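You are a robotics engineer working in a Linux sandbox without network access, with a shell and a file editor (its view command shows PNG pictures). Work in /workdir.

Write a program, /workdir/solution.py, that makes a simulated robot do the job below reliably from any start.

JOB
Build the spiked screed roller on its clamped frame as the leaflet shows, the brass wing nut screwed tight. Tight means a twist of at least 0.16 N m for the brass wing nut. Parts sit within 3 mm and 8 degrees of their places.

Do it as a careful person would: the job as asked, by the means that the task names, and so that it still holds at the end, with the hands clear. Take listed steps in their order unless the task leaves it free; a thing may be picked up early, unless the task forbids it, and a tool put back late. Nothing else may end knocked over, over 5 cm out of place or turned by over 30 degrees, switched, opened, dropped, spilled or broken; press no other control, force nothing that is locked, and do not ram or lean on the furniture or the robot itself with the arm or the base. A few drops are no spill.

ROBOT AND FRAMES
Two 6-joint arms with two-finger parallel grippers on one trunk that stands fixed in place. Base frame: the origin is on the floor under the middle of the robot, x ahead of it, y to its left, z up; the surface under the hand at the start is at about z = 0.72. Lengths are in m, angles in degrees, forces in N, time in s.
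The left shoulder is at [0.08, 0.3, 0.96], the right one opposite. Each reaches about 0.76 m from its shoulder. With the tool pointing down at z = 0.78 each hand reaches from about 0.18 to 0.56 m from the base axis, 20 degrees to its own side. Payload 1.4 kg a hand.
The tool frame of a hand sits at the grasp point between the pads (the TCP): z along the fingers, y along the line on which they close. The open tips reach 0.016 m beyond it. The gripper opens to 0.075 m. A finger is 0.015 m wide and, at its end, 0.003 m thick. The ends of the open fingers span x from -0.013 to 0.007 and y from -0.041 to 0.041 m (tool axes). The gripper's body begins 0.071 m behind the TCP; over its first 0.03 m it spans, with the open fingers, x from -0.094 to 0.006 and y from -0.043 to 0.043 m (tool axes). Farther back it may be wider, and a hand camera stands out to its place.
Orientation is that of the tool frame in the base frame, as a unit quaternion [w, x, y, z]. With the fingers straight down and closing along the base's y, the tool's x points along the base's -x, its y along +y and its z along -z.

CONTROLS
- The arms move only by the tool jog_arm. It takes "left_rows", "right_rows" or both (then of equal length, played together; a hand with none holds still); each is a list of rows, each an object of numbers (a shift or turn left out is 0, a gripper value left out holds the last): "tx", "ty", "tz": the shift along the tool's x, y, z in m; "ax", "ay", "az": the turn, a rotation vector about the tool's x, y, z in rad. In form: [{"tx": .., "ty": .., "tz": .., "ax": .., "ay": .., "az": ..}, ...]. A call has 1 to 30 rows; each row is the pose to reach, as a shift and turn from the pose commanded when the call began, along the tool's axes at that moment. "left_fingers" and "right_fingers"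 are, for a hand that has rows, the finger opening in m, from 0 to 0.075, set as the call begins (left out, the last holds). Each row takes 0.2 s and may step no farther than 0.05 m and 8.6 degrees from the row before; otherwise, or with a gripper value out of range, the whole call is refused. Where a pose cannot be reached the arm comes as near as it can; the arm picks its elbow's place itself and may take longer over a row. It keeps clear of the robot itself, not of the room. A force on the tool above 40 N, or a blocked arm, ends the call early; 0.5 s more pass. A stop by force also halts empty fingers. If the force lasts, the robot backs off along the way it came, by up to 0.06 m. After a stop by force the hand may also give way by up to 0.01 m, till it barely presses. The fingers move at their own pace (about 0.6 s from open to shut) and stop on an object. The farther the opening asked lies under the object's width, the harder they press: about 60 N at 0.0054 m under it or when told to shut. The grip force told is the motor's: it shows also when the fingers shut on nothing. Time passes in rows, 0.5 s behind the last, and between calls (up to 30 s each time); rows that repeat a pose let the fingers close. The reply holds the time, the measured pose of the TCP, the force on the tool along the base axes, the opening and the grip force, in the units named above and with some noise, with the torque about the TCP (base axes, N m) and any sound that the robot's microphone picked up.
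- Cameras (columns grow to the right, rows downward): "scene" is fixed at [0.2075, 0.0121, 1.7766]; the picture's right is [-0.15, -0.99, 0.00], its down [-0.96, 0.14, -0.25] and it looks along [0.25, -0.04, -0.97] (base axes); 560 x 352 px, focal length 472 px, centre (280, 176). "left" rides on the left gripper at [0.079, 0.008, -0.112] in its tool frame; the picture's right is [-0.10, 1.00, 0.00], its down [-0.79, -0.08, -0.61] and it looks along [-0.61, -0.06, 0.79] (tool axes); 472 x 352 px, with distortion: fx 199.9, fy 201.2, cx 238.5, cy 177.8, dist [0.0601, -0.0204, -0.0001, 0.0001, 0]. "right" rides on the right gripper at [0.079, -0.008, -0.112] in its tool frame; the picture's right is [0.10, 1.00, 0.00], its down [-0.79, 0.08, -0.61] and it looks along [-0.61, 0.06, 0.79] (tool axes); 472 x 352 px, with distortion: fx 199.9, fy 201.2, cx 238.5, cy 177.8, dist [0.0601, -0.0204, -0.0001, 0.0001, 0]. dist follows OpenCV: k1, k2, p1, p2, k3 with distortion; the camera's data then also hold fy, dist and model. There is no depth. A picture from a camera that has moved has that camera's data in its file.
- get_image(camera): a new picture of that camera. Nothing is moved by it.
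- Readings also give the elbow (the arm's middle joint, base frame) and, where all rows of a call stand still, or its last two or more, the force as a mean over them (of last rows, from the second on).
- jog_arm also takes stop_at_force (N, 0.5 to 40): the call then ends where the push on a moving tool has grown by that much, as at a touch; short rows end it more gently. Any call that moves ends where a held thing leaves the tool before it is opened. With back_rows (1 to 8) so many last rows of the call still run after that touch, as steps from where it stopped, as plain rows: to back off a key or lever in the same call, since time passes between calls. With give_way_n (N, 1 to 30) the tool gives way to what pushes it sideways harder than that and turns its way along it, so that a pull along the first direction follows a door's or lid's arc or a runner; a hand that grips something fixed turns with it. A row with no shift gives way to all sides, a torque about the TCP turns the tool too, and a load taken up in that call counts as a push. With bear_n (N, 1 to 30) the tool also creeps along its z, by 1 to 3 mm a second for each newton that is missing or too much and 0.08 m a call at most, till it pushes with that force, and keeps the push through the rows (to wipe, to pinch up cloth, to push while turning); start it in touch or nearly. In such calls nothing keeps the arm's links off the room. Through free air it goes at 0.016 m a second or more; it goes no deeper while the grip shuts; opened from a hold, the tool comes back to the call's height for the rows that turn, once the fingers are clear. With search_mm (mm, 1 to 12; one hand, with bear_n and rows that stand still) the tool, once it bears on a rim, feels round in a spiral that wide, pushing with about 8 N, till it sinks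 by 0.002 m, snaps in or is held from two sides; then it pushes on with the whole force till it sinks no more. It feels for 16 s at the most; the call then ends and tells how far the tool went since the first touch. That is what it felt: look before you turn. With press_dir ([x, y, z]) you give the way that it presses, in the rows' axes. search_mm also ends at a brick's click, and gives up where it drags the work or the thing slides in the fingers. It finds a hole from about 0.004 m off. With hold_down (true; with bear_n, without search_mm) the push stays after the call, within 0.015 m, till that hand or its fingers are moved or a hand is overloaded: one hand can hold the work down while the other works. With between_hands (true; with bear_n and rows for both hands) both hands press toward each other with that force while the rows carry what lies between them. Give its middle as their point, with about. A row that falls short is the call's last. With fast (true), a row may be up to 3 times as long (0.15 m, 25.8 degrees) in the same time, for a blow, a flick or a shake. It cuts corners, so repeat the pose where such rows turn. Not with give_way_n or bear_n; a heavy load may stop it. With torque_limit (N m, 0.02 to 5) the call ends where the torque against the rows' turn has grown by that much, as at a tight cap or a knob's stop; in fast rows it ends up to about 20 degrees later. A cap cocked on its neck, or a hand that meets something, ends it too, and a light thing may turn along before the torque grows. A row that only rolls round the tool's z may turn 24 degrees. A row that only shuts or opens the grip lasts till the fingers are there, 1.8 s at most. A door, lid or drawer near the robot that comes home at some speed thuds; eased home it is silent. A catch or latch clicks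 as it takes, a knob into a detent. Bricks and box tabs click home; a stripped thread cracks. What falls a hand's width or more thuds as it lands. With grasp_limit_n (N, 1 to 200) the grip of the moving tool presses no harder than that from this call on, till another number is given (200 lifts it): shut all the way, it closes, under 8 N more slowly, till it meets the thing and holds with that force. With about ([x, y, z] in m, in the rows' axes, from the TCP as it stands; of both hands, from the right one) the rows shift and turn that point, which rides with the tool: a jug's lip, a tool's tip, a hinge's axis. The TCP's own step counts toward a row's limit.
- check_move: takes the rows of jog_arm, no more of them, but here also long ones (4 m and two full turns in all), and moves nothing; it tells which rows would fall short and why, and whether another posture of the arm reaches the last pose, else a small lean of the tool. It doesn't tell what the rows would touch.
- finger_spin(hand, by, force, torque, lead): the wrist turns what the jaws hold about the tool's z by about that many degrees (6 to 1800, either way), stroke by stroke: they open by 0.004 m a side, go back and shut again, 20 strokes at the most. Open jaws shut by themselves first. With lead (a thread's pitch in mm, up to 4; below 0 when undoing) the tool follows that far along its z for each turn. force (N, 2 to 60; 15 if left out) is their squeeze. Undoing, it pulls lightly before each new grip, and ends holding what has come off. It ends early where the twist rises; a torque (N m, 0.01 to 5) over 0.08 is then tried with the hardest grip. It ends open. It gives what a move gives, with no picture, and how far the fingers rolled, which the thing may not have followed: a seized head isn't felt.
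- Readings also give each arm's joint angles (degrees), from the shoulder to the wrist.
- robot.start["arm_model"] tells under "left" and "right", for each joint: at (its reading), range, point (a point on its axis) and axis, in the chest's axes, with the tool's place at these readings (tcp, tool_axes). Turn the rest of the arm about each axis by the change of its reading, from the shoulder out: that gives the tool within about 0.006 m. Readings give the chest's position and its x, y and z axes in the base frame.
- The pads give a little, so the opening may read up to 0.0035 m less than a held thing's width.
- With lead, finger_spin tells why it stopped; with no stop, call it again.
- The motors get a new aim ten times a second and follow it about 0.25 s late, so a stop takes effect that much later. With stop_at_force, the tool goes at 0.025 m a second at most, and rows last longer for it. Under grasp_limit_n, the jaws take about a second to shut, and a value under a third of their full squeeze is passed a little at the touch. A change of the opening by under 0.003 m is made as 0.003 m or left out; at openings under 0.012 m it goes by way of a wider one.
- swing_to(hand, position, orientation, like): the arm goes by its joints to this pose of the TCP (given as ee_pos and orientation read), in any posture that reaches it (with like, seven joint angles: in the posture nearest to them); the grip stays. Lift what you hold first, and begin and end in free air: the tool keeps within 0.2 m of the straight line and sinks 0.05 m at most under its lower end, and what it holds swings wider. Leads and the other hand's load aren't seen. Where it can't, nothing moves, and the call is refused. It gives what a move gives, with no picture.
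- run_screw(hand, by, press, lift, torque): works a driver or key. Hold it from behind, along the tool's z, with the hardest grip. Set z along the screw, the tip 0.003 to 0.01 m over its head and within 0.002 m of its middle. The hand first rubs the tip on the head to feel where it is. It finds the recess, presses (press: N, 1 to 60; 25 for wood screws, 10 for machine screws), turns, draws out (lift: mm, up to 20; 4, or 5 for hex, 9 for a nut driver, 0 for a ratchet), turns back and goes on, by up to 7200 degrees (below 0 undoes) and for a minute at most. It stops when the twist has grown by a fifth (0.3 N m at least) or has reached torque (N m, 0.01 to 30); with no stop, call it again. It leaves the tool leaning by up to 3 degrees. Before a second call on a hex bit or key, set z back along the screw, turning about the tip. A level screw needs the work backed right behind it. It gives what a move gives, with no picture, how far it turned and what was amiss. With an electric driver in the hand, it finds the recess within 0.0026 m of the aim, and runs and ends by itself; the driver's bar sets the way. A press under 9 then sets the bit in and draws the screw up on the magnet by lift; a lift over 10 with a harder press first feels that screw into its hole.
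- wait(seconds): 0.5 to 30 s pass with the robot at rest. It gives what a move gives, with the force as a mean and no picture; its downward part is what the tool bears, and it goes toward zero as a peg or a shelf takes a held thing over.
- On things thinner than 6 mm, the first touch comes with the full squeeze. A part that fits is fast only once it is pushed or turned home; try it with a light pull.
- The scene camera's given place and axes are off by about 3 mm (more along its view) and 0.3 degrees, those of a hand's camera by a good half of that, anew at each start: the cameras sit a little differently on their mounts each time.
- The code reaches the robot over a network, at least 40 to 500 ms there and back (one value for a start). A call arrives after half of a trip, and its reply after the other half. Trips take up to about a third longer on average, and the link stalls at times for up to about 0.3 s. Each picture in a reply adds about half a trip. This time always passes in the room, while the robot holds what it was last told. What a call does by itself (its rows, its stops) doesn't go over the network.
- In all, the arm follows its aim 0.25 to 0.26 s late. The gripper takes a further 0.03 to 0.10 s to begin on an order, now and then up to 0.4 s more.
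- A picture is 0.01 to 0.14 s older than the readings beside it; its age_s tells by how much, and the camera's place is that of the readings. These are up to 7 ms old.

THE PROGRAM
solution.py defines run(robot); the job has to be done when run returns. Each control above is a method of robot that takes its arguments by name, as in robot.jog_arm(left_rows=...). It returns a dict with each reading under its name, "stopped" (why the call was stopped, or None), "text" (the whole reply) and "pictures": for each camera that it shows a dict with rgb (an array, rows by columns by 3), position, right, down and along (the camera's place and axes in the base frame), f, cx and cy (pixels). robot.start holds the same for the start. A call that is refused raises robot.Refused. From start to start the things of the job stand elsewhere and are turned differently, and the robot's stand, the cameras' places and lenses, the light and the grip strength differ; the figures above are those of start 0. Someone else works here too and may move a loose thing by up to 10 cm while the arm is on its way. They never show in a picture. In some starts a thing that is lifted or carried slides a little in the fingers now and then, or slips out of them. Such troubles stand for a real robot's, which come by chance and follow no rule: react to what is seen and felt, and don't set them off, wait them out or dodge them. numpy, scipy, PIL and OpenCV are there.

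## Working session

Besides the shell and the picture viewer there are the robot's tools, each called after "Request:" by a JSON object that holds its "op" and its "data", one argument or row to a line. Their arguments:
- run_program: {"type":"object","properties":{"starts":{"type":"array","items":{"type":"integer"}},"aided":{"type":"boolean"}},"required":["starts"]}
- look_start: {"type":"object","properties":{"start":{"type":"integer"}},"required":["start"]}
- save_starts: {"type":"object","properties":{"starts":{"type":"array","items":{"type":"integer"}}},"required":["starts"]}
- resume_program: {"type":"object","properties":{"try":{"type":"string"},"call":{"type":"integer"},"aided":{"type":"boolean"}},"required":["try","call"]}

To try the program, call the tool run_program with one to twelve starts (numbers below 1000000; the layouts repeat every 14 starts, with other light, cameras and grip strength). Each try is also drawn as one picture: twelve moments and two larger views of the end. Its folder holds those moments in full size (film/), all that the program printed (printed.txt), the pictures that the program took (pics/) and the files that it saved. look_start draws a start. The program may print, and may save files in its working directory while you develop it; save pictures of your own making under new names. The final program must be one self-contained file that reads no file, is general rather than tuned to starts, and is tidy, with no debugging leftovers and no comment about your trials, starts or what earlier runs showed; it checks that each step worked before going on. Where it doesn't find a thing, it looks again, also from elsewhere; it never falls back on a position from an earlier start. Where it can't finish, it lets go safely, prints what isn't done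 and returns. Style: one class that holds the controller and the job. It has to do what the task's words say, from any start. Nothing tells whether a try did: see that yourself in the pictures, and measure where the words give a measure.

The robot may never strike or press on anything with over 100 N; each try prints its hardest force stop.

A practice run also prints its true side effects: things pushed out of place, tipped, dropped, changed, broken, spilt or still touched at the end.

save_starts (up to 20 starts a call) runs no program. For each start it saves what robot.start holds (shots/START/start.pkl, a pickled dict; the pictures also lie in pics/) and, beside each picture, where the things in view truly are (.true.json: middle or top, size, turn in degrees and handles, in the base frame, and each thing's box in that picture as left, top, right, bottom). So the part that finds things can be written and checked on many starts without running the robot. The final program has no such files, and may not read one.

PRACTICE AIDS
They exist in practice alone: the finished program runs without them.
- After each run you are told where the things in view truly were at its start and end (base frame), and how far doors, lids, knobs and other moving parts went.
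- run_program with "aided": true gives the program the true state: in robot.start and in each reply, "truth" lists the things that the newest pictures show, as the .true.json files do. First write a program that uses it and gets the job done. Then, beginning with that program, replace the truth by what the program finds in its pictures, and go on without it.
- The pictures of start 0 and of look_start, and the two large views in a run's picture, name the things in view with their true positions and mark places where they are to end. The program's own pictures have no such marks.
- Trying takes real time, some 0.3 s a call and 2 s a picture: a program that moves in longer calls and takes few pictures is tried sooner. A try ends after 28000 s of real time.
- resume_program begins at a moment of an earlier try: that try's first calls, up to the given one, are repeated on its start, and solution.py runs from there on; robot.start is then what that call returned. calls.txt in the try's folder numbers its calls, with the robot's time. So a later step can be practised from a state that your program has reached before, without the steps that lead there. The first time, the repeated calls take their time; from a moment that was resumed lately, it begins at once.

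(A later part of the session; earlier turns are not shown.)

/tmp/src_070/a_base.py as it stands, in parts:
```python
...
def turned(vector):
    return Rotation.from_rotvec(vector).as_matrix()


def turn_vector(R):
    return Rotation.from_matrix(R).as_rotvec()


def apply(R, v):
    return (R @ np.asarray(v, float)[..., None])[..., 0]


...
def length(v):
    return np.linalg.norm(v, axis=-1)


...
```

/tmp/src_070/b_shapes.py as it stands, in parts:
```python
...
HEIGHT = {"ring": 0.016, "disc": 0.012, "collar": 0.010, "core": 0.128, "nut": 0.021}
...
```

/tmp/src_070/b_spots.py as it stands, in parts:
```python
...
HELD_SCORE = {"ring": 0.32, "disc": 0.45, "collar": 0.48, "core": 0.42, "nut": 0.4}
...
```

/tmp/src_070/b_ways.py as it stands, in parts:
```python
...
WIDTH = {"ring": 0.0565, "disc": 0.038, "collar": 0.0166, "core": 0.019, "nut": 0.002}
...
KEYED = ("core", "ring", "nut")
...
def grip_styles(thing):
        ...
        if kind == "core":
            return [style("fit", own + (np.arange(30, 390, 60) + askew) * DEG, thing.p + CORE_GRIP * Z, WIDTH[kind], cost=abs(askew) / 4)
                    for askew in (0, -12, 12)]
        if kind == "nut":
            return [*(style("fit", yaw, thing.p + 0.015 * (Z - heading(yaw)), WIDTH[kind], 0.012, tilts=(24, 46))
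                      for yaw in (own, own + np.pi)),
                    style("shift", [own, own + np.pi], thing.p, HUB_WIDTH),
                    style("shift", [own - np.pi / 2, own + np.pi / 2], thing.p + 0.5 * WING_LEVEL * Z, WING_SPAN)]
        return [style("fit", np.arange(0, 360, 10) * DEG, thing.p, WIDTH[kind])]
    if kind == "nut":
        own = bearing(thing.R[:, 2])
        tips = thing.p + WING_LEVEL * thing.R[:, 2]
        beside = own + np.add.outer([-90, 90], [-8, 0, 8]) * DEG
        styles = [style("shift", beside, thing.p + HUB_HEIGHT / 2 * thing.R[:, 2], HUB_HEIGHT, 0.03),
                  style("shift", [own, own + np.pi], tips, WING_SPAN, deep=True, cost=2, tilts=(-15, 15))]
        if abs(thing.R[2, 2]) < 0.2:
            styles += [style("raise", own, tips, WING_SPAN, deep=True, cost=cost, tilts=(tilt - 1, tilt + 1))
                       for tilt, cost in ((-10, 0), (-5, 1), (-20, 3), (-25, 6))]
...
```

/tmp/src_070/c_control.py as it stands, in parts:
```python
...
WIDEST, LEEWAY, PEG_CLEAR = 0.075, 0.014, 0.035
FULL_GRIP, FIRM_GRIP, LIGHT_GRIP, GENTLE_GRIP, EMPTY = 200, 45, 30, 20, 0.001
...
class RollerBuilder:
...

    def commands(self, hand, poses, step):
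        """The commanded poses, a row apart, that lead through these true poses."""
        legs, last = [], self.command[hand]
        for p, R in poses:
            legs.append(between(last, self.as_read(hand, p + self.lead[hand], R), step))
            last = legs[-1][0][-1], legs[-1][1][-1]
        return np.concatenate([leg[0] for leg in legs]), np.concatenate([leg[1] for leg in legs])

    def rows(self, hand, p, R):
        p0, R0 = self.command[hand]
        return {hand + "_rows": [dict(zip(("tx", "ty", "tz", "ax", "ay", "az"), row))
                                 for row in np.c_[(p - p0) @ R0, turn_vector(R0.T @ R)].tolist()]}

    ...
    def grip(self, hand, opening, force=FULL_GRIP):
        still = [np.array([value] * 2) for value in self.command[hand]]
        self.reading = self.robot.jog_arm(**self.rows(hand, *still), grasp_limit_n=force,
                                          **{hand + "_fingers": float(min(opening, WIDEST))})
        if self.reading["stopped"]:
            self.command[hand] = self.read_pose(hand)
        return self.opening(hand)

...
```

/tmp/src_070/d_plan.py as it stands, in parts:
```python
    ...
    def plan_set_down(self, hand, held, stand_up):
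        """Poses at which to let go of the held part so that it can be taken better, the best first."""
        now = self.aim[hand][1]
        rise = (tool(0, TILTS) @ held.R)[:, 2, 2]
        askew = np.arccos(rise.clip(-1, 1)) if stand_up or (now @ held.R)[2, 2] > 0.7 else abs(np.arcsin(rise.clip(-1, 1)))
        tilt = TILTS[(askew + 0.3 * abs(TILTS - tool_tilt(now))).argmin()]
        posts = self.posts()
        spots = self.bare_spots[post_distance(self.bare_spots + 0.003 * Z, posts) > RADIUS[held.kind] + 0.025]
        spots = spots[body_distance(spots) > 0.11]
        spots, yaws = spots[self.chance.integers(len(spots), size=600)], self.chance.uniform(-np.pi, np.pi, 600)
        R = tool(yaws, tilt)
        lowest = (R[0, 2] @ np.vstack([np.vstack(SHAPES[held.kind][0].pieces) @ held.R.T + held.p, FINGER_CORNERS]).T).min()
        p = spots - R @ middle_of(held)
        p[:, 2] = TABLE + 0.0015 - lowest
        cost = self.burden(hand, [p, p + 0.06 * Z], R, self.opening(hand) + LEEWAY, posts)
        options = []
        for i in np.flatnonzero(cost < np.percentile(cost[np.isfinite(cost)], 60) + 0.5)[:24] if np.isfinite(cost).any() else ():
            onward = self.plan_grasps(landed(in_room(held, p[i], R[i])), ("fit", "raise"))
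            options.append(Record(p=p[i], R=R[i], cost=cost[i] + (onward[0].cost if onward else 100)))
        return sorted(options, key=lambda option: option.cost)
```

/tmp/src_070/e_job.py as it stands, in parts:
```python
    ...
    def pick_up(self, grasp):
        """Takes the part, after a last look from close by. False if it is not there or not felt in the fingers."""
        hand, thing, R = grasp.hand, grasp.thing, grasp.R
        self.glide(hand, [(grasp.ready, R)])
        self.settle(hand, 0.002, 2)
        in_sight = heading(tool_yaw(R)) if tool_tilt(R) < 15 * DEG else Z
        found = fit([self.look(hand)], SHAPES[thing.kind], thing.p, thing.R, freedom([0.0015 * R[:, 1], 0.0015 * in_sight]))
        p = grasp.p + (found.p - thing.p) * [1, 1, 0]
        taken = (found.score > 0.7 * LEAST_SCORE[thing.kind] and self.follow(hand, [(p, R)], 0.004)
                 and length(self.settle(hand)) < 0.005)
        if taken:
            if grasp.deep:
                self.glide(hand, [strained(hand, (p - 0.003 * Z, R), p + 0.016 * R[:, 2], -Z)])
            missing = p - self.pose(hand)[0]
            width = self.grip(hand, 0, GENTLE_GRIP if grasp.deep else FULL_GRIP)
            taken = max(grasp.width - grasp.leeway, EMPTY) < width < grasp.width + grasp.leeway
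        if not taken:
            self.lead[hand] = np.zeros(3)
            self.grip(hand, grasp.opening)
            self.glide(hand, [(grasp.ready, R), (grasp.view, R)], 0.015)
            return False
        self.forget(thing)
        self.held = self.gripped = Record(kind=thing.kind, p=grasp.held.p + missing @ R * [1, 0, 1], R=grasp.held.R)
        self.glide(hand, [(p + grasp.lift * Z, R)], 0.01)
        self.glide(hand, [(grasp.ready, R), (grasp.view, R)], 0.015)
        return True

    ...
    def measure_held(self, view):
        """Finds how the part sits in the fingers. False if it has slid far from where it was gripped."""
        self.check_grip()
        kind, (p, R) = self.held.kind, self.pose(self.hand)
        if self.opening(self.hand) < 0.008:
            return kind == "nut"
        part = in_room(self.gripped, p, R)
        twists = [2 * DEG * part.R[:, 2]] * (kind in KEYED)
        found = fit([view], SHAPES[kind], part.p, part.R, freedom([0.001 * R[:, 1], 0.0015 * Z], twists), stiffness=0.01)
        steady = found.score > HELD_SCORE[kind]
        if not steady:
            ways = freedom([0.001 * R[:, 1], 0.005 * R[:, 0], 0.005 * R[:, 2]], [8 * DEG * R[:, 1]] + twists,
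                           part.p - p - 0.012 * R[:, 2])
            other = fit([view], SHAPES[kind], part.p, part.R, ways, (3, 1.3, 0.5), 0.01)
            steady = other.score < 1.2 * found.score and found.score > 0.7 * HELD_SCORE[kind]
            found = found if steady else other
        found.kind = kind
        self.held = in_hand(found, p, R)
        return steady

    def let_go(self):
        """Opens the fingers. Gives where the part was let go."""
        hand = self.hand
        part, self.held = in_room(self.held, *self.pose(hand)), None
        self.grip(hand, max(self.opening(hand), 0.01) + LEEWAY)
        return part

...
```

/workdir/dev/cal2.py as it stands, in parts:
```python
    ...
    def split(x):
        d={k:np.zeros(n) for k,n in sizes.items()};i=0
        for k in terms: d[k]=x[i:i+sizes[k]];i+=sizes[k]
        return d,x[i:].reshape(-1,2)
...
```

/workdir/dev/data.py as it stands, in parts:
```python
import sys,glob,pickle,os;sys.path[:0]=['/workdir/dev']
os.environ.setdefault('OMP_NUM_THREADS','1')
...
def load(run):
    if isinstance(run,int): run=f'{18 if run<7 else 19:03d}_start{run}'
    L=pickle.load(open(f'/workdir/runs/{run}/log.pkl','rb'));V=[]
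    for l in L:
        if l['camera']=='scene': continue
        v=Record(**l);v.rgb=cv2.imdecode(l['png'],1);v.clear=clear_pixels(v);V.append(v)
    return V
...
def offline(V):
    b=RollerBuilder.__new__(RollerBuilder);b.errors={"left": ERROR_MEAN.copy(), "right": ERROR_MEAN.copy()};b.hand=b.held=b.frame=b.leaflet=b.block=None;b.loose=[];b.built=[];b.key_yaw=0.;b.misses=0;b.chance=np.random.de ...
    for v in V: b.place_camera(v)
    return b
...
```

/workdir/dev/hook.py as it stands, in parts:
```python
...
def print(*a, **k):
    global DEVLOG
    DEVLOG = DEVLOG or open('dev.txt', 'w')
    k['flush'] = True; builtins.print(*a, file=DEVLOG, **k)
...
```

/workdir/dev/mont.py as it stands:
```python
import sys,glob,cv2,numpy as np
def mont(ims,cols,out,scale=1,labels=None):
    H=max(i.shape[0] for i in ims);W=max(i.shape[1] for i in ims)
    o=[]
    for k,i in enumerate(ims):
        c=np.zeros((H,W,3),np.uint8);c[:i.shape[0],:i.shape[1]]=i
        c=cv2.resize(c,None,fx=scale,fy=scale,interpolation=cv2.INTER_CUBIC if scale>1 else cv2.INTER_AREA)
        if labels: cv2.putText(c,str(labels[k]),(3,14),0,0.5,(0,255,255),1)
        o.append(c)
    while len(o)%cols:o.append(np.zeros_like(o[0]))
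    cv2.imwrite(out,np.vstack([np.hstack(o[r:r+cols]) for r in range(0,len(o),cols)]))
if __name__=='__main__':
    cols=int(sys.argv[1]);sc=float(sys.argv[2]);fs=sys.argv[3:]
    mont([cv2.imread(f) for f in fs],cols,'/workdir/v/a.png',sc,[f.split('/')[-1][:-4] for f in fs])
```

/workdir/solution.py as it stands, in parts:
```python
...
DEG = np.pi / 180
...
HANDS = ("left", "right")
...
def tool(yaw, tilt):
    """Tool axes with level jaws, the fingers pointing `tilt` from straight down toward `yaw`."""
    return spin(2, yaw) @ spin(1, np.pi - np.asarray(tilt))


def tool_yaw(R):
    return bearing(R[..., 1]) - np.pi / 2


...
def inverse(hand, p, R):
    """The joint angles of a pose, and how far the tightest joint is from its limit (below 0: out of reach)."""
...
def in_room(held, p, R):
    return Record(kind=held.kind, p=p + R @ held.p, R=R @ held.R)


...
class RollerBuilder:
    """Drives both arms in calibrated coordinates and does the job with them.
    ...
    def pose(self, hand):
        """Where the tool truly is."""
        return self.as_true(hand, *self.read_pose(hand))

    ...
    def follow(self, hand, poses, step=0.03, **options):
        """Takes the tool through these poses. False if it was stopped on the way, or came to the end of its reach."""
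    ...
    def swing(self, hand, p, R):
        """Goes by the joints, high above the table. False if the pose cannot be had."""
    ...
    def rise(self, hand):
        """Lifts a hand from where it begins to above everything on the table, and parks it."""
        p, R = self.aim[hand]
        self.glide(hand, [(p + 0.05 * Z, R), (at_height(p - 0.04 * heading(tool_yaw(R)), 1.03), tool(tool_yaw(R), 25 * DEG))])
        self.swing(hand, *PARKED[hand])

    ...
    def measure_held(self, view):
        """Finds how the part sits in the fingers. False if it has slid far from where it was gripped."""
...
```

```bash
cd /workdir && cat > /tmp/e.py <<'E'
import sys
sys.path.insert(0,'/workdir/dev'); from sub import sub
sub('src/e_job.py','''            steady = other.score < 1.2 * found.score and found.score > 0.7 * HELD_SCORE[kind]
''','''            edge_on = kind not in KEYED and abs((view.p - other.p) @ other.R[:, 2] - HEIGHT[kind]) < 0.008
            steady = edge_on or other.score < 1.2 * found.score and found.score > 0.7 * HELD_SCORE[kind]
''')
sub('src/e_job.py','''        """Finds how the part sits in the fingers. False if it has slid far from where it was gripped."""
''','''        """Finds how the part sits in the fingers. False if it has slid far from where it was gripped.

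        A fit that has a washer's face edge-on to the camera matches any straight edge, so it is not believed.
        """
''')
sub('src/b_ways.py','''thing.p, WIDTH[kind])]
    if kind == "nut":''','''thing.p, WIDTH[kind], tilts=(-90, 42 if kind == "collar" else 90))]
    if kind == "nut":''')
sub('src/e_job.py','''GENTLE_GRIP if grasp.deep else FULL_GRIP''','''GENTLE_GRIP if grasp.deep or grasp.use == "shift" else FULL_GRIP''')
sub('src/e_job.py','''p=grasp.held.p + missing @ R * [1, 0, 1], R=grasp.held.R)
''','''p=grasp.held.p + missing @ R * [1, 0, 1], R=grasp.held.R,
                                          opening=grasp.opening)
''')
sub('src/e_job.py','''        self.grip(hand, max(self.opening(hand), 0.01) + LEEWAY)
        return part''','''        self.grip(hand, self.release_opening())
        return part''')
sub('src/d_plan.py','''R, self.opening(hand) + LEEWAY, posts)''','''R, self.release_opening(), posts)''')
sub('src/c_control.py','''    def commands(self, hand, poses, step):''','''    def release_opening(self):
        """How far the working hand opens to let go: as far as it did to take the part, or more if that has turned."""
        return max(self.gripped.opening, self.opening(self.hand) + LEEWAY)

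    def commands(self, hand, poses, step):''')
sub('src/c_control.py','''        return {hand + "_rows": [dict(zip(("tx", "ty", "tz", "ax", "ay", "az"), row))
                                 for row in np.c_[(p - p0) @ R0, turn_vector(R0.T @ R)].tolist()]}''','''        return {hand + "_rows": [dict(zip(("tx", "ty", "tz", "ax", "ay", "az"), row))
                                 for row in np.c_[(p - p0) @ R0, unwrapped(turn_vector(R0.T @ R))].tolist()]}''')
sub('src/a_base.py','''def apply(R, v):''','''def unwrapped(vectors):
    """A series of rotation vectors, continued past half a turn without a jump."""
    series = [np.zeros(3)]
    for vector in vectors:
        other_way = vector * (1 - 2 * np.pi / max(length(vector), 1e-9))
        series.append(other_way if length(vector) > 2 and length(other_way - series[-1]) < length(vector - series[-1]) else vector)
    return np.array(series[1:])


def apply(R, v):''')
E
python /tmp/e.py; cat dev/tail1.py | head -30; sed -n 1,60p dev/hook.py | cut -c1-200
```

```text
def run(robot):
    b = Dev(Spy(robot))
    try: b.build()
    except BaseException: print(traceback.format_exc())
    b.dump(); print('END built', len(b.built), 'tight', b.tight, 'cpu %.0f' % time.process_time())


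# ======== development only
import pickle, time, zlib, sys, os, traceback
np.set_printoptions(precision=1, suppress=True, linewidth=200)
NAME = dict(ring='spike ring', disc='end disc', collar='steel collar', core='six-sided core', nut='brass wing nut')
import builtins
DEVLOG = None
def print(*a, **k):
    global DEVLOG
    DEVLOG = DEVLOG or open('dev.txt', 'w')
    k['flush'] = True; builtins.print(*a, file=DEVLOG, **k)
class Spy:
    def __init__(s, robot):
        s.r = robot; s.start = robot.start; s.Refused = robot.Refused; s.truth = robot.start.get('truth'); s.log = []; s.n = 0; s.last = robot.start; s.pics = 0; s.moves = []
    def __getattr__(s, name):
        def call(**k):
            s.n += 1
            if s.n > 1700: raise KeyboardInterrupt
            try: r = getattr(s.r, name)(**k)
            except s.Refused as e: print('  REFUSED', s.n, name, e); raise
            if name == 'get_image':
                s.truth = r.get('truth'); s.pics += 1
            elif 'time_s' in r and name != 'check_move': s.last = r
            if name == 'check_move' and 'every row is in reach' not in r['text']: print('  CHECK', s.n, r['text'][:200])
            if r.get('stopped'): print('  STOP', s.n, name, r['stopped'])
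            if name == 'jog_arm' and 'out of reach' in r['text']: print('  STOP SHORT', s.n, [l for l in r['text'].split('\n') if 'out of reach' in l], [f.name for f in traceback.extract_stack()[-7:-1
            if r.get('heard'): print('  HEARD', s.n, r['heard'])
            return r
        return call
def pack(view):
    d = {k: v for k, v in vars(view).items() if k in ('camera','read','p','R','opening','focal','middle','lens','q')}
    d['png'] = cv2.imencode('.png', view.rgb)[1]
    return d
_fit = fit
FITS = []
def fit(views, shape, p, R, ways, *a, **k):
    r = _fit(views, shape, p, R, ways, *a, **k); FITS.append((p, R, r)); return r
class Dev(RollerBuilder):
    def say(s, *a): print('[%d %.0fs]' % (s.robot.n, s.robot.last['time_s']), *a, flush=True)
    def look(s, camera):
        v = RollerBuilder.look(s, camera); d = pack(v); d['truth'] = s.robot.truth; d['n'] = s.robot.n; d['tag'] = sys._getframe(1).f_code.co_name
        d['held'] = s.held and dict(vars(s.held)); d['built'] = list(s.built); d['key_yaw'] = s.key_yaw; d['gripped'] = s.held and dict(vars(s.gripped))
        if camera in HANDS: d['tool'] = s.pose(camera)
        if s.frame is not None: d['frame'] = vars(s.frame)
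        s.robot.log.append(d); s.last_view = d; return v
    def follow(s, hand, poses, step=0.03, **o):
        r = RollerBuilder.follow(s, hand, poses, step, **o)
        if r: s.robot.moves.append((s.robot.n, hand, s.command[hand], s.read_pose(hand), s.reading[hand + '_ft_force'], s.reading[hand + '_moment'], s.reading[hand + '_joint angles']))
        return r
    def true(s, kind, near):
        T = [t for t in s.robot.truth or [] if t['name'].endswith(NAME[kind])]
        return min(T, key=lambda t: length(np.array(t['centre']) - near)) if T else None
    def versus(s, thing, R):
        t = s.true(thing.kind, middle_of(thing))
        if not t: return ''
        A = spin(2, tool_yaw(R)); per = dict(ring=60, core=60, nut=180).get(thing.kind)
        return 'vs truth %s tilt %.0f/%s' % ((middle_of(thing) - t['centre']) @ A * 1000, np.arccos(min(thing.R[2, 2], 1)) / DEG, t.get('tilt')) + (' dyaw %.0f' % wrap(bearing(thing.R[:, 0]) / DEG - t
    def approach(s, things):
        g = RollerBuilder.approach(s, things); s.say('approach', g.thing.kind, g.hand, g.use, 'yaw %.0f tilt %.0f cost %.1f' % (tool_yaw(g.R) / DEG, tool_tilt(g.R) / DEG, g.cost), g.thing.p * 1000); r
```

```bash
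cd /workdir && cat > /tmp/t.py <<'E'
exec(open('/workdir/dev/data.py').read())
import glob
for run in sorted(glob.glob('runs/0[4-7]*/dev.txt')):
    txt=open(run).read()
    if 'SLID' not in txt: continue
    import re
    ns=[int(n) for n in re.findall(r'\[(\d+) \d+s\] SLID',txt)]
    try: V=load(run.split('/')[1])
    except Exception as e: print(run,'no log'); continue
    for v in V:
        if v.n in ns and v.held and v.held['kind'] in('disc','collar') and getattr(v,'gripped',None):
            b=offline([]);b.hand=v.camera;b.held=Record(**v.held);b.gripped=Record(**v.gripped);b.pose=lambda h:v.tool;b.reading={h+'_gripper_width':v.opening for h in HANDS}
            s=b.measure_held(v);part=in_room(b.held,*v.tool);g=in_room(b.gripped,*v.tool)
            print(run[5:18],v.n,v.held['kind'],v.tag,s,(part.p-g.p)*1000,round(np.arccos(min(part.R[2,2],1))/DEG))
E
python /tmp/t.py
(cat src/*.py; cat <<'E'
def run(robot):
    b = RollerBuilder(robot)
    for hand in HANDS: b.rise(hand)
    hand = 'right'
    p = np.array([0.36, -0.3, 0.98])
    for a, c, t0, t1 in ((100, -100, 0, 0), (-100, 100, 0, 20), (105, -100, 20, 10)):
        print('swing', b.swing(hand, p, tool(a * DEG, t0 * DEG)))
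        poses = [(p, tool(y * DEG, t * DEG)) for y, t in zip(np.linspace(a, c, 4)[1:], np.linspace(t0, t1, 4)[1:])]
        ps, Rs = b.commands(hand, poses, 0.03)
        print(len(ps), 'margin', inverse(hand, ps, Rs)[1].min() / DEG)
        some = np.unique(np.linspace(0, len(ps) - 1, 30).round().astype(int))
        rows = b.rows(hand, ps[some], Rs[some])
        print('unwrapped:', robot.check_move(**rows)['text'][:200])
        p0, R0 = b.command[hand]
        old = {hand + '_rows': [dict(zip(("tx", "ty", "tz", "ax", "ay", "az"), row)) for row in np.c_[(ps[some] - p0) @ R0, turn_vector(R0.T @ Rs[some])].tolist()]}
        print('wrapped:', robot.check_move(**old)['text'][:200])
        w = np.array([[r[k] for k in ('ax', 'ay', 'az')] for r in rows[hand + '_rows']])
        print('largest step', length(np.diff(w, axis=0)).max() / DEG, 'total', length(w[-1]) / DEG)
        try:
            print('follow', b.follow(hand, poses), b.reading['stopped'], tool_yaw(b.pose(hand)[1]) / DEG)
        except robot.Refused as e: print('refused', e)
E
) > solution.py; python -m py_compile solution.py
```

```text
047_start8/de 101 disc line_up True [ 0.   -0.27  0.67] 0
070_start311/ 506 collar line_up True [0.31 0.23 0.38] 0
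070_start311/ 533 collar line_up True [ 0.23  0.2  -2.58] 0
070_start311/ 564 collar line_up True [-0.51 -0.35  0.51] 1
070_start311/ 591 collar line_up True [-0.2  -0.18 -2.23] 1
070_start311/ 619 collar line_up True [ 0.12  0.11 -2.96] 1
070_start311/ 646 collar line_up True [ 0.02  0.02 -1.83] 1
```

Request:
{"op": "run_program", "data": {
  "starts": [0],
  "aided": true
}}

```text
start 0: the program ran to its end; ended at 31 s after 16 calls; force stops 0; side effects: none; picture: runs/071_start0/film.png
truly, at the start (base frame, m): six-sided core middle [0.508, -0.156, 0.798], turned -96.0 degrees; spike ring middle [0.308, -0.086, 0.728], turned 174.0 degrees; spike ring middle [0.394, -0.1, 0.728], turned -7.0 degrees; spike ring middle [0.439, 0.061, 0.728], turned -27.0 degrees; spike ring middle [0.443, 0.186, 0.728], turned -119.0 degrees; spike ring middle [0.33, 0.232, 0.728], turned 45.0 degrees; spike ring middle [0.539, 0.131, 0.728], turned -2.0 degrees; spike ring middle [0.633, 0.009, 0.728], turned 121.0 degrees; spike ring middle [0.645, 0.155, 0.728], turned -83.0 degrees; end disc middle [0.574, -0.259, 0.726], turned 6.0 degrees; end disc middle [0.433, -0.184, 0.726], turned 179.0 degrees; steel collar middle [0.424, -0.308, 0.725], turned -45.0 degrees; brass wing nut middle [0.434, -0.378, 0.728], turned 26.0 degrees; square walnut block middle [0.413, 0.342, 0.73], turned -91.0 degrees; short walnut block middle [0.343, 0.325, 0.73], turned -91.0 degrees; short walnut block middle [0.483, 0.325, 0.73], turned -89.0 degrees
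truly, at the end (base frame, m): six-sided core middle [0.508, -0.156, 0.798], turned -96.0 degrees; spike ring middle [0.308, -0.086, 0.728], turned 174.0 degrees; spike ring middle [0.394, -0.1, 0.728], turned -7.0 degrees; spike ring middle [0.439, 0.061, 0.728], turned -27.0 degrees; spike ring middle [0.443, 0.186, 0.728], turned -119.0 degrees; spike ring middle [0.33, 0.232, 0.728], turned 45.0 degrees; spike ring middle [0.539, 0.131, 0.728], turned -2.0 degrees; spike ring middle [0.633, 0.009, 0.728], turned 121.0 degrees; spike ring middle [0.645, 0.155, 0.728], turned -83.0 degrees; end disc middle [0.574, -0.259, 0.726], turned 6.0 degrees; end disc middle [0.433, -0.184, 0.726], turned 179.0 degrees; steel collar middle [0.424, -0.308, 0.725], turned -45.0 degrees; brass wing nut middle [0.434, -0.378, 0.728], turned 26.0 degrees; peg block middle [0.508, -0.156, 0.74], turned -96.0 degrees; blue mailer left inner wall middle [0.396, -0.514, 0.721], turned to -0.0 degrees (shut 90.0, open 0.0); oak sample middle [0.568, -0.425, 0.728], turned -3.0 degrees
truly, parts that move: blue mailer left inner wall turns from 90 (shut) to 0 (open) degrees: -0 at the start, -0 to -0 on the way, -0 at the end; blue mailer left wall top turns from 90 (shut) to 0 (open) degrees: -0 at the start, -0 to -0 on the way, -0 at the end
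swing True
30 margin 10.4423113718437
unwrapped: every row is in reach
wrapped: right hand would fall short: row 27, 28, 29, 30 (row 27: joint 6 at its end (1 is at the shoulder); short by 0.001 m and 154.0 degrees; another posture of the arm reaches the last pose)
largest step 6.666808227503333 total 200.00250254749267
follow True None -99.48913787522848
swing True
30 margin 6.310835076693258
unwrapped: every row is in reach
wrapped: right hand would fall short: row 28, 29, 30 (row 28: joint 6 at its end (1 is at the shoulder); short by 0.001 m and 148.0 degrees; another posture of the arm reaches the last pose)
largest step 6.8711129652934115 total 199.661030421911
follow True None -259.9529704703532
swing True
30 margin 6.91131841156067
unwrapped: every row is in reach
wrapped: right hand would fall short: row 27, 28, 29, 30 (row 27: joint 4, 6 at its end (1 is at the shoulder); short by 0.001 m and 167.0 degrees; another posture of the arm reaches the last pose)
largest step 6.891444099430063 total 204.8733372524489
follow True None -99.51552817420703
```

```bash
cd /workdir && cat src/*.py > solution.py && python -m py_compile solution.py && python dev/unused.py; rm -rf /tmp/src_072; cp -r src /tmp/src_072
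```

```text
method __init__
fn run
undefined []
unused imports []
longest 139 1897
```

Request:
{"op": "run_program", "data": {
  "starts": [400,401,402,403,404,405,409]
}}

```text
start 400: the program ran to its end; ended at 1181 s after 767 calls; force stops 0; side effects: none; picture: runs/072_start400/film.png
truly, at the start (base frame, m): six-sided core middle [0.599, -0.29, 0.798], turned -104.0 degrees; spike ring middle [0.329, -0.244, 0.728], turned 179.0 degrees; spike ring middle [0.251, -0.136, 0.728], turned -66.0 degrees; spike ring middle [0.501, -0.043, 0.728], turned 159.0 degrees; spike ring middle [0.292, -0.049, 0.728], turned 93.0 degrees; spike ring middle [0.445, -0.153, 0.728], turned -72.0 degrees; spike ring middle [0.404, -0.04, 0.728], turned 92.0 degrees; spike ring middle [0.409, -0.4, 0.728], turned 178.0 degrees; spike ring middle [0.58, -0.131, 0.728], turned -78.0 degrees; end disc middle [0.433, -0.522, 0.726], turned 82.0 degrees; end disc middle [0.312, -0.41, 0.726], turned 50.0 degrees; steel collar middle [0.512, -0.373, 0.725], turned -30.0 degrees; brass wing nut middle [0.57, -0.215, 0.728], turned 96.0 degrees; long walnut block middle [0.433, 0.245, 0.73], turned -90.0 degrees; long walnut block middle [0.363, 0.245, 0.73], turned -89.0 degrees; long walnut block middle [0.503, 0.245, 0.73], turned -89.0 degrees
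truly, at the end (base frame, m): spike ring middle [0.408, -0.25, 0.893], turned -139.0 degrees; spike ring middle [0.408, -0.25, 0.845], turned -140.0 degrees; spike ring middle [0.408, -0.25, 0.798], turned 160.0 degrees; spike ring middle [0.408, -0.25, 0.829], turned 40.0 degrees; spike ring middle [0.407, -0.25, 0.877], turned -20.0 degrees; spike ring middle [0.408, -0.25, 0.814], turned 40.0 degrees; spike ring middle [0.408, -0.25, 0.782], turned 160.0 degrees; spike ring middle [0.408, -0.25, 0.861], turned -20.0 degrees; end disc middle [0.408, -0.25, 0.908], turned 146.0 degrees; end disc middle [0.408, -0.25, 0.768], turned 120.0 degrees; brass wing nut middle [0.408, -0.25, 0.936], turned -159.0 degrees; parquet frame middle [0.392, 0.45, 0.736], turned -90.0 degrees; long oak block middle [0.363, 0.655, 0.73], turned -89.0 degrees; blue mailer left inner wall middle [0.346, -0.714, 0.721], turned to -0.0 degrees (shut 90.0, open 0.0); blue mailer left wall top middle [0.346, -0.747, 0.721], turned to -0.0 degrees (shut 90.0, open 0.0); blue mailer left front ear middle [0.265, -0.793, 0.721], turned to -0.0 degrees (shut 90.0, open 0.0)
truly, parts that move: blue mailer left inner wall turns from 90 (shut) to 0 (open) degrees: -0 at the start, -0 to -0 on the way, -0 at the end; blue mailer left wall top turns from 90 (shut) to 0 (open) degrees: -0 at the start, -0 to -0 on the way, -0 at the end; blue mailer left front ear turns from 90 (shut) to 0 (open) degrees: -0 at the start, -0 to -0 on the way, -0 at the end
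Setback: the nut is not where it was
The roller is built and its nut is tight.

start 401: the program ran to its end; ended at 1005 s after 670 calls; force stops 0; side effects: none; picture: runs/072_start401/film.png
truly, at the start (base frame, m): six-sided core middle [0.546, -0.033, 0.798], turned -83.0 degrees; spike ring middle [0.314, 0.005, 0.728], turned 109.0 degrees; spike ring middle [0.331, 0.289, 0.728], turned -112.0 degrees; spike ring middle [0.392, 0.14, 0.728], turned 88.0 degrees; spike ring middle [0.284, 0.105, 0.728], turned -139.0 degrees; spike ring middle [0.428, 0.012, 0.728], turned 100.0 degrees; spike ring middle [0.532, 0.322, 0.728], turned -94.0 degrees; spike ring middle [0.475, 0.212, 0.728], turned 83.0 degrees; spike ring middle [0.324, 0.372, 0.728], turned -90.0 degrees; end disc middle [0.633, 0.042, 0.726], turned 101.0 degrees; end disc middle [0.425, -0.126, 0.726], turned 113.0 degrees; steel collar middle [0.466, -0.063, 0.725], turned -147.0 degrees; brass wing nut middle [0.308, -0.107, 0.728], turned 99.0 degrees; blue mailer left inner wall middle [0.396, -0.364, 0.721], turned to -0.0 degrees (shut 90.0, open 0.0); blue mailer left wall top middle [0.396, -0.397, 0.721], turned to -0.0 degrees (shut 90.0, open 0.0); blue mailer left outer wall middle [0.396, -0.431, 0.721], turned to -0.0 degrees (shut 90.0, open 0.0)
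truly, at the end (base frame, m): spike ring middle [0.458, 0.1, 0.814], turned 79.0 degrees; spike ring middle [0.458, 0.1, 0.845], turned -161.0 degrees; spike ring middle [0.458, 0.1, 0.829], turned 139.0 degrees; spike ring middle [0.458, 0.1, 0.798], turned -161.0 degrees; spike ring middle [0.458, 0.1, 0.782], turned 79.0 degrees; spike ring middle [0.458, 0.1, 0.893], turned -101.0 degrees; spike ring middle [0.458, 0.1, 0.877], turned 79.0 degrees; spike ring middle [0.458, 0.1, 0.861], turned 139.0 degrees; end disc middle [0.458, 0.101, 0.908], turned 94.0 degrees; end disc middle [0.458, 0.1, 0.768], turned -177.0 degrees; steel collar middle [0.458, 0.1, 0.919], turned -147.0 degrees; brass wing nut middle [0.458, 0.1, 0.936], turned -108.0 degrees; blue mailer front wall middle [0.314, -0.55, 0.721], turned to 0.0 degrees (shut 90.0, open 0.0); short walnut block middle [0.343, 0.475, 0.73], turned -91.0 degrees; long walnut block middle [0.343, 0.595, 0.73], turned -90.0 degrees; blue mailer left front ear middle [0.315, -0.443, 0.721], turned to -0.0 degrees (shut 90.0, open 0.0)
truly, parts that move: blue mailer left inner wall turns from 90 (shut) to 0 (open) degrees: -0 at the start, -0 to -0 on the way, -0 at the end; blue mailer left wall top turns from 90 (shut) to 0 (open) degrees: -0 at the start, -0 to -0 on the way, -0 at the end; blue mailer left outer wall turns from 90 (shut) to 0 (open) degrees: -0 at the start, -0 to -0 on the way, -0 at the end; blue mailer front wall turns from 90 (shut) to 0 (open) degrees: 0 at the start, 0 to 0 on the way, 0 at the end; blue mailer left front ear turns from 90 (shut) to 0 (open) degrees: -0 at the start, -0 to -0 on the way, -0 at the end; blue mailer right front ear turns from 90 (shut) to 0 (open)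 degrees: -0 at the start, -0 to -0 on the way, -0 at the end
The roller is built and its nut is tight.

start 402: the program ran to its end; ended at 1112 s after 733 calls; force stops 0; side effects: none; picture: runs/072_start402/film.png
truly, at the start (base frame, m): six-sided core middle [0.589, -0.07, 0.798], turned -69.0 degrees; spike ring middle [0.314, 0.047, 0.728], turned -113.0 degrees; spike ring middle [0.471, 0.251, 0.728], turned 134.0 degrees; spike ring middle [0.391, -0.055, 0.728], turned 35.0 degrees; spike ring middle [0.518, 0.117, 0.728], turned 163.0 degrees; spike ring middle [0.346, 0.259, 0.728], turned -97.0 degrees; spike ring middle [0.414, 0.153, 0.728], turned -31.0 degrees; spike ring middle [0.489, -0.128, 0.728], turned -171.0 degrees; spike ring middle [0.594, 0.217, 0.728], turned 157.0 degrees; end disc middle [0.386, -0.257, 0.726], turned -129.0 degrees; end disc middle [0.329, 0.18, 0.726], turned 48.0 degrees; steel collar middle [0.266, 0.132, 0.725], turned 150.0 degrees; brass wing nut middle [0.507, -0.217, 0.728], turned -139.0 degrees; short walnut block middle [0.343, 0.375, 0.73], turned -91.0 degrees; square walnut block middle [0.413, 0.392, 0.73], turned -91.0 degrees; short walnut block middle [0.483, 0.375, 0.73], turned -89.0 degrees
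truly, at the end (base frame, m): spike ring middle [0.458, 0.0, 0.798], turned -120.0 degrees; spike ring middle [0.458, 0.0, 0.893], turned 180.0 degrees; spike ring middle [0.458, 0.0, 0.782], turned 60.0 degrees; spike ring middle [0.458, 0.0, 0.861], turned 180.0 degrees; spike ring middle [0.458, 0.0, 0.845], turned -120.0 degrees; spike ring middle [0.458, 0.0, 0.829], turned -60.0 degrees; spike ring middle [0.458, 0.0, 0.814], turned -120.0 degrees; spike ring middle [0.458, 0.0, 0.877], turned 60.0 degrees; end disc middle [0.458, 0.0, 0.768], turned -41.0 degrees; end disc middle [0.458, 0.0, 0.908], turned 46.0 degrees; steel collar middle [0.458, 0.001, 0.919], turned 179.0 degrees; brass wing nut middle [0.458, 0.0, 0.936], turned 61.0 degrees; blue mailer left front ear middle [0.315, -0.543, 0.721], turned to -0.0 degrees (shut 90.0, open 0.0); long walnut block middle [0.343, 0.495, 0.73], turned -90.0 degrees; blue mailer front wall middle [0.314, -0.65, 0.721], turned to 0.0 degrees (shut 90.0, open 0.0); blue mailer left outer wall middle [0.396, -0.531, 0.721], turned to -0.0 degrees (shut 90.0, open 0.0)
truly, parts that move: blue mailer left inner wall turns from 90 (shut) to 0 (open) degrees: -0 at the start, -0 to -0 on the way, -0 at the end; blue mailer left wall top turns from 90 (shut) to 0 (open) degrees: -0 at the start, -0 to -0 on the way, -0 at the end; blue mailer left front ear turns from 90 (shut) to 0 (open) degrees: -0 at the start, -0 to -0 on the way, -0 at the end; blue mailer front wall turns from 90 (shut) to 0 (open) degrees: 0 at the start, 0 to 0 on the way, 0 at the end; blue mailer left outer wall turns from 90 (shut) to 0 (open) degrees: -0 at the start, -0 to -0 on the way, -0 at the end
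The roller is built and its nut is tight.

start 403: the program ran to its end; ended at 1160 s after 663 calls; force stops 0; side effects: none; picture: runs/072_start403/film.png
truly, at the start (base frame, m): six-sided core middle [0.548, -0.232, 0.798], turned -91.0 degrees; spike ring middle [0.376, 0.006, 0.728], turned -18.0 degrees; spike ring middle [0.343, 0.177, 0.728], turned 164.0 degrees; spike ring middle [0.287, -0.181, 0.728], turned 72.0 degrees; spike ring middle [0.32, 0.09, 0.728], turned -84.0 degrees; spike ring middle [0.253, 0.174, 0.728], turned -107.0 degrees; spike ring middle [0.462, 0.064, 0.728], turned 174.0 degrees; spike ring middle [0.581, 0.006, 0.728], turned -7.0 degrees; spike ring middle [0.548, 0.148, 0.728], turned 160.0 degrees; end disc middle [0.283, -0.258, 0.726], turned -165.0 degrees; end disc middle [0.415, -0.383, 0.726], turned 33.0 degrees; steel collar middle [0.398, -0.28, 0.725], turned 180.0 degrees; brass wing nut middle [0.478, -0.218, 0.728], turned -35.0 degrees; square walnut block middle [0.363, 0.292, 0.73], turned -91.0 degrees; short walnut block middle [0.433, 0.275, 0.73], turned -89.0 degrees; long walnut block middle [0.433, 0.395, 0.73], turned -90.0 degrees
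truly, at the end (base frame, m): spike ring middle [0.408, -0.1, 0.814], turned -2.0 degrees; spike ring middle [0.408, -0.1, 0.893], turned 178.0 degrees; spike ring middle [0.408, -0.1, 0.798], turned -2.0 degrees; spike ring middle [0.408, -0.1, 0.829], turned -122.0 degrees; spike ring middle [0.408, -0.1, 0.877], turned -62.0 degrees; spike ring middle [0.408, -0.1, 0.782], turned 178.0 degrees; spike ring middle [0.408, -0.1, 0.845], turned 58.0 degrees; spike ring middle [0.408, -0.1, 0.861], turned 59.0 degrees; end disc middle [0.408, -0.1, 0.908], turned -156.0 degrees; end disc middle [0.408, -0.1, 0.768], turned 124.0 degrees; steel collar middle [0.408, -0.1, 0.919], turned -83.0 degrees; brass wing nut middle [0.408, -0.1, 0.936], turned -129.0 degrees; blue mailer left front ear middle [0.265, -0.643, 0.721], turned to -0.0 degrees (shut 90.0, open 0.0); long walnut block middle [0.293, 0.395, 0.73], turned -90.0 degrees; blue mailer left inner wall middle [0.346, -0.564, 0.721], turned to -0.0 degrees (shut 90.0, open 0.0); blue mailer left wall top middle [0.346, -0.597, 0.721], turned to -0.0 degrees (shut 90.0, open 0.0)
truly, parts that move: blue mailer left inner wall turns from 90 (shut) to 0 (open) degrees: -0 at the start, -0 to -0 on the way, -0 at the end; blue mailer left front ear turns from 90 (shut) to 0 (open) degrees: -0 at the start, -0 to -0 on the way, -0 at the end; blue mailer left outer wall turns from 90 (shut) to 0 (open) degrees: -0 at the start, -0 to -0 on the way, -0 at the end; blue mailer left wall top turns from 90 (shut) to 0 (open) degrees: -0 at the start, -0 to -0 on the way, -0 at the end; blue mailer front wall turns from 90 (shut) to 0 (open) degrees: 0 at the start, 0 to 0 on the way, 0 at the end
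The roller is built and its nut is tight.

start 404: the program ran to its end; ended at 1239 s after 755 calls; force stops 0; side effects: none; picture: runs/072_start404/film.png
truly, at the start (base frame, m): six-sided core middle [0.409, -0.333, 0.798], turned -142.0 degrees; spike ring middle [0.276, -0.126, 0.728], turned -67.0 degrees; spike ring middle [0.501, 0.037, 0.728], turned -25.0 degrees; spike ring middle [0.301, 0.01, 0.728], turned 7.0 degrees; spike ring middle [0.532, 0.138, 0.728], turned -85.0 degrees; spike ring middle [0.46, 0.207, 0.728], turned 7.0 degrees; spike ring middle [0.689, -0.011, 0.728], turned 147.0 degrees; spike ring middle [0.626, -0.156, 0.728], turned -40.0 degrees; spike ring middle [0.408, -0.021, 0.728], turned 17.0 degrees; end disc middle [0.356, -0.26, 0.726], turned -155.0 degrees; end disc middle [0.227, -0.209, 0.726], turned 45.0 degrees; brass wing nut middle [0.522, -0.294, 0.728], turned -92.0 degrees; peg block middle [0.409, -0.333, 0.74], turned -142.0 degrees; short walnut block middle [0.578, 0.235, 0.73], turned -136.0 degrees; roller leaflet middle [0.62, -0.393, 0.853], turned -135.0 degrees; oak sample middle [0.207, -0.455, 0.728], turned -48.0 degrees
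truly, at the end (base frame, m): spike ring middle [0.394, -0.112, 0.782], turned -119.0 degrees; spike ring middle [0.394, -0.112, 0.814], turned 1.0 degrees; spike ring middle [0.394, -0.112, 0.798], turned -59.0 degrees; spike ring middle [0.394, -0.112, 0.845], turned -59.0 degrees; spike ring middle [0.394, -0.112, 0.829], turned 1.0 degrees; spike ring middle [0.395, -0.112, 0.893], turned 122.0 degrees; spike ring middle [0.394, -0.112, 0.861], turned 1.0 degrees; spike ring middle [0.394, -0.112, 0.877], turned -59.0 degrees; end disc middle [0.394, -0.112, 0.768], turned -84.0 degrees; end disc middle [0.394, -0.111, 0.908], turned -24.0 degrees; steel collar middle [0.395, -0.112, 0.919], turned 29.0 degrees; brass wing nut middle [0.395, -0.112, 0.936], turned 150.0 degrees; walnut sample middle [0.161, -0.515, 0.728], turned -47.0 degrees; oak sample middle [0.207, -0.455, 0.728], turned -48.0 degrees; mailer leaflet middle [0.182, -0.818, 0.853], turned -135.0 degrees; blue mailer tuck flap middle [0.06, -0.697, 0.721], turned to -0.0 degrees (shut 90.0, open 0.0)
truly, parts that move: blue mailer left lid wing turns from 90 (shut) to 0 (open) degrees: 0 at the start, 0 to 0 on the way, 0 at the end; blue mailer left back ear turns from 90 (shut) to 0 (open) degrees: 0 at the start, 0 to 0 on the way, 0 at the end; blue mailer left inner wall turns from 90 (shut) to 0 (open) degrees: -0 at the start, -0 to -0 on the way, -0 at the end; blue mailer tuck flap turns from 90 (shut) to 0 (open) degrees: -0 at the start, -0 to -0 on the way, -0 at the end
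The roller is built and its nut is tight.

start 405: the program ran to its end; ended at 1175 s after 749 calls; force stops 0; side effects: none; picture: runs/072_start405/film.png
truly, at the start (base frame, m): six-sided core middle [0.619, -0.147, 0.798], turned -76.0 degrees; spike ring middle [0.449, 0.093, 0.728], turned -41.0 degrees; spike ring middle [0.359, 0.23, 0.728], turned 119.0 degrees; spike ring middle [0.394, -0.047, 0.728], turned 1.0 degrees; spike ring middle [0.675, 0.269, 0.728], turned 160.0 degrees; spike ring middle [0.54, 0.15, 0.728], turned -85.0 degrees; spike ring middle [0.55, 0.247, 0.728], turned 74.0 degrees; spike ring middle [0.641, 0.098, 0.728], turned -93.0 degrees; spike ring middle [0.458, 0.253, 0.728], turned 38.0 degrees; end disc middle [0.456, -0.233, 0.726], turned -127.0 degrees; end disc middle [0.481, -0.142, 0.726], turned -176.0 degrees; steel collar middle [0.494, -0.085, 0.725], turned -24.0 degrees; brass wing nut middle [0.383, -0.153, 0.728], turned -30.0 degrees; short walnut block middle [0.393, 0.375, 0.73], turned -91.0 degrees; square walnut block middle [0.463, 0.392, 0.73], turned -91.0 degrees; short walnut block middle [0.533, 0.375, 0.73], turned -89.0 degrees
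truly, at the end (base frame, m): spike ring middle [0.508, 0.0, 0.798], turned -2.0 degrees; spike ring middle [0.508, 0.0, 0.814], turned 118.0 degrees; spike ring middle [0.508, 0.0, 0.782], turned -2.0 degrees; spike ring middle [0.508, 0.0, 0.893], turned 58.0 degrees; spike ring middle [0.508, 0.0, 0.829], turned -62.0 degrees; spike ring middle [0.508, 0.0, 0.877], turned 118.0 degrees; spike ring middle [0.508, 0.0, 0.861], turned -122.0 degrees; spike ring middle [0.508, 0.0, 0.845], turned -62.0 degrees; end disc middle [0.508, 0.0, 0.768], turned -53.0 degrees; end disc middle [0.508, 0.0, 0.908], turned -155.0 degrees; steel collar middle [0.508, 0.001, 0.919], turned -54.0 degrees; brass wing nut middle [0.508, 0.0, 0.936], turned -131.0 degrees; blue mailer left front ear middle [0.365, -0.543, 0.721], turned to -0.0 degrees (shut 90.0, open 0.0); long walnut block middle [0.393, 0.495, 0.73], turned -90.0 degrees; blue mailer front wall middle [0.364, -0.65, 0.721], turned to 0.0 degrees (shut 90.0, open 0.0); short walnut block middle [0.393, 0.375, 0.73], turned -91.0 degrees
truly, parts that move: blue mailer left inner wall turns from 90 (shut) to 0 (open) degrees: -0 at the start, -0 to -0 on the way, -0 at the end; blue mailer left wall top turns from 90 (shut) to 0 (open) degrees: -0 at the start, -0 to -0 on the way, -0 at the end; blue mailer left front ear turns from 90 (shut) to 0 (open) degrees: -0 at the start, -0 to -0 on the way, -0 at the end; blue mailer front wall turns from 90 (shut) to 0 (open) degrees: 0 at the start, 0 to 0 on the way, 0 at the end; blue mailer left outer wall turns from 90 (shut) to 0 (open) degrees: -0 at the start, -0 to -0 on the way, -0 at the end
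The roller is built and its nut is tight.

start 409: the program ran to its end; ended at 1170 s after 700 calls; force stops 0; side effects: none; picture: runs/072_start409/film.png
truly, at the start (base frame, m): six-sided core middle [0.457, -0.191, 0.798], turned -79.0 degrees; spike ring middle [0.353, -0.025, 0.728], turned 80.0 degrees; spike ring middle [0.284, 0.075, 0.728], turned -8.0 degrees; spike ring middle [0.265, -0.279, 0.728], turned -53.0 degrees; spike ring middle [0.284, 0.163, 0.728], turned 71.0 degrees; spike ring middle [0.587, -0.148, 0.728], turned 120.0 degrees; spike ring middle [0.383, 0.116, 0.728], turned -62.0 degrees; spike ring middle [0.46, -0.02, 0.728], turned -45.0 degrees; spike ring middle [0.593, 0.069, 0.728], turned -57.0 degrees; end disc middle [0.25, -0.016, 0.726], turned 174.0 degrees; end disc middle [0.569, -0.236, 0.726], turned 0.0 degrees; steel collar middle [0.26, -0.2, 0.725], turned 140.0 degrees; brass wing nut middle [0.32, -0.18, 0.728], turned -111.0 degrees; square walnut block middle [0.363, 0.292, 0.73], turned -91.0 degrees; short walnut block middle [0.433, 0.275, 0.73], turned -89.0 degrees; long walnut block middle [0.363, 0.395, 0.73], turned -89.0 degrees
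truly, at the end (base frame, m): six-sided core middle [0.408, -0.1, 0.838], turned -60.0 degrees; spike ring middle [0.408, -0.1, 0.861], turned 60.0 degrees; spike ring middle [0.408, -0.1, 0.782], turned -59.0 degrees; spike ring middle [0.408, -0.1, 0.845], turned -119.0 degrees; spike ring middle [0.408, -0.1, 0.829], turned 1.0 degrees; spike ring middle [0.408, -0.1, 0.893], turned 60.0 degrees; spike ring middle [0.408, -0.1, 0.798], turned -59.0 degrees; spike ring middle [0.408, -0.1, 0.877], turned 0.0 degrees; spike ring middle [0.408, -0.1, 0.814], turned -59.0 degrees; end disc middle [0.408, -0.1, 0.908], turned 111.0 degrees; end disc middle [0.408, -0.1, 0.768], turned 0.0 degrees; steel collar middle [0.408, -0.1, 0.919], turned 83.0 degrees; brass wing nut middle [0.408, -0.1, 0.936], turned 51.0 degrees; blue mailer left front ear middle [0.265, -0.643, 0.721], turned to -0.0 degrees (shut 90.0, open 0.0); blue mailer left inner wall middle [0.346, -0.564, 0.721], turned to -0.0 degrees (shut 90.0, open 0.0); blue mailer left wall top middle [0.346, -0.597, 0.721], turned to -0.0 degrees (shut 90.0, open 0.0)
truly, parts that move: blue mailer left inner wall turns from 90 (shut) to 0 (open) degrees: -0 at the start, -0 to -0 on the way, -0 at the end; blue mailer left wall top turns from 90 (shut) to 0 (open) degrees: -0 at the start, -0 to -0 on the way, -0 at the end; blue mailer left outer wall turns from 90 (shut) to 0 (open) degrees: -0 at the start, -0 to -0 on the way, -0 at the end; blue mailer left front ear turns from 90 (shut) to 0 (open) degrees: -0 at the start, -0 to -0 on the way, -0 at the end
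The roller is built and its nut is tight.
```

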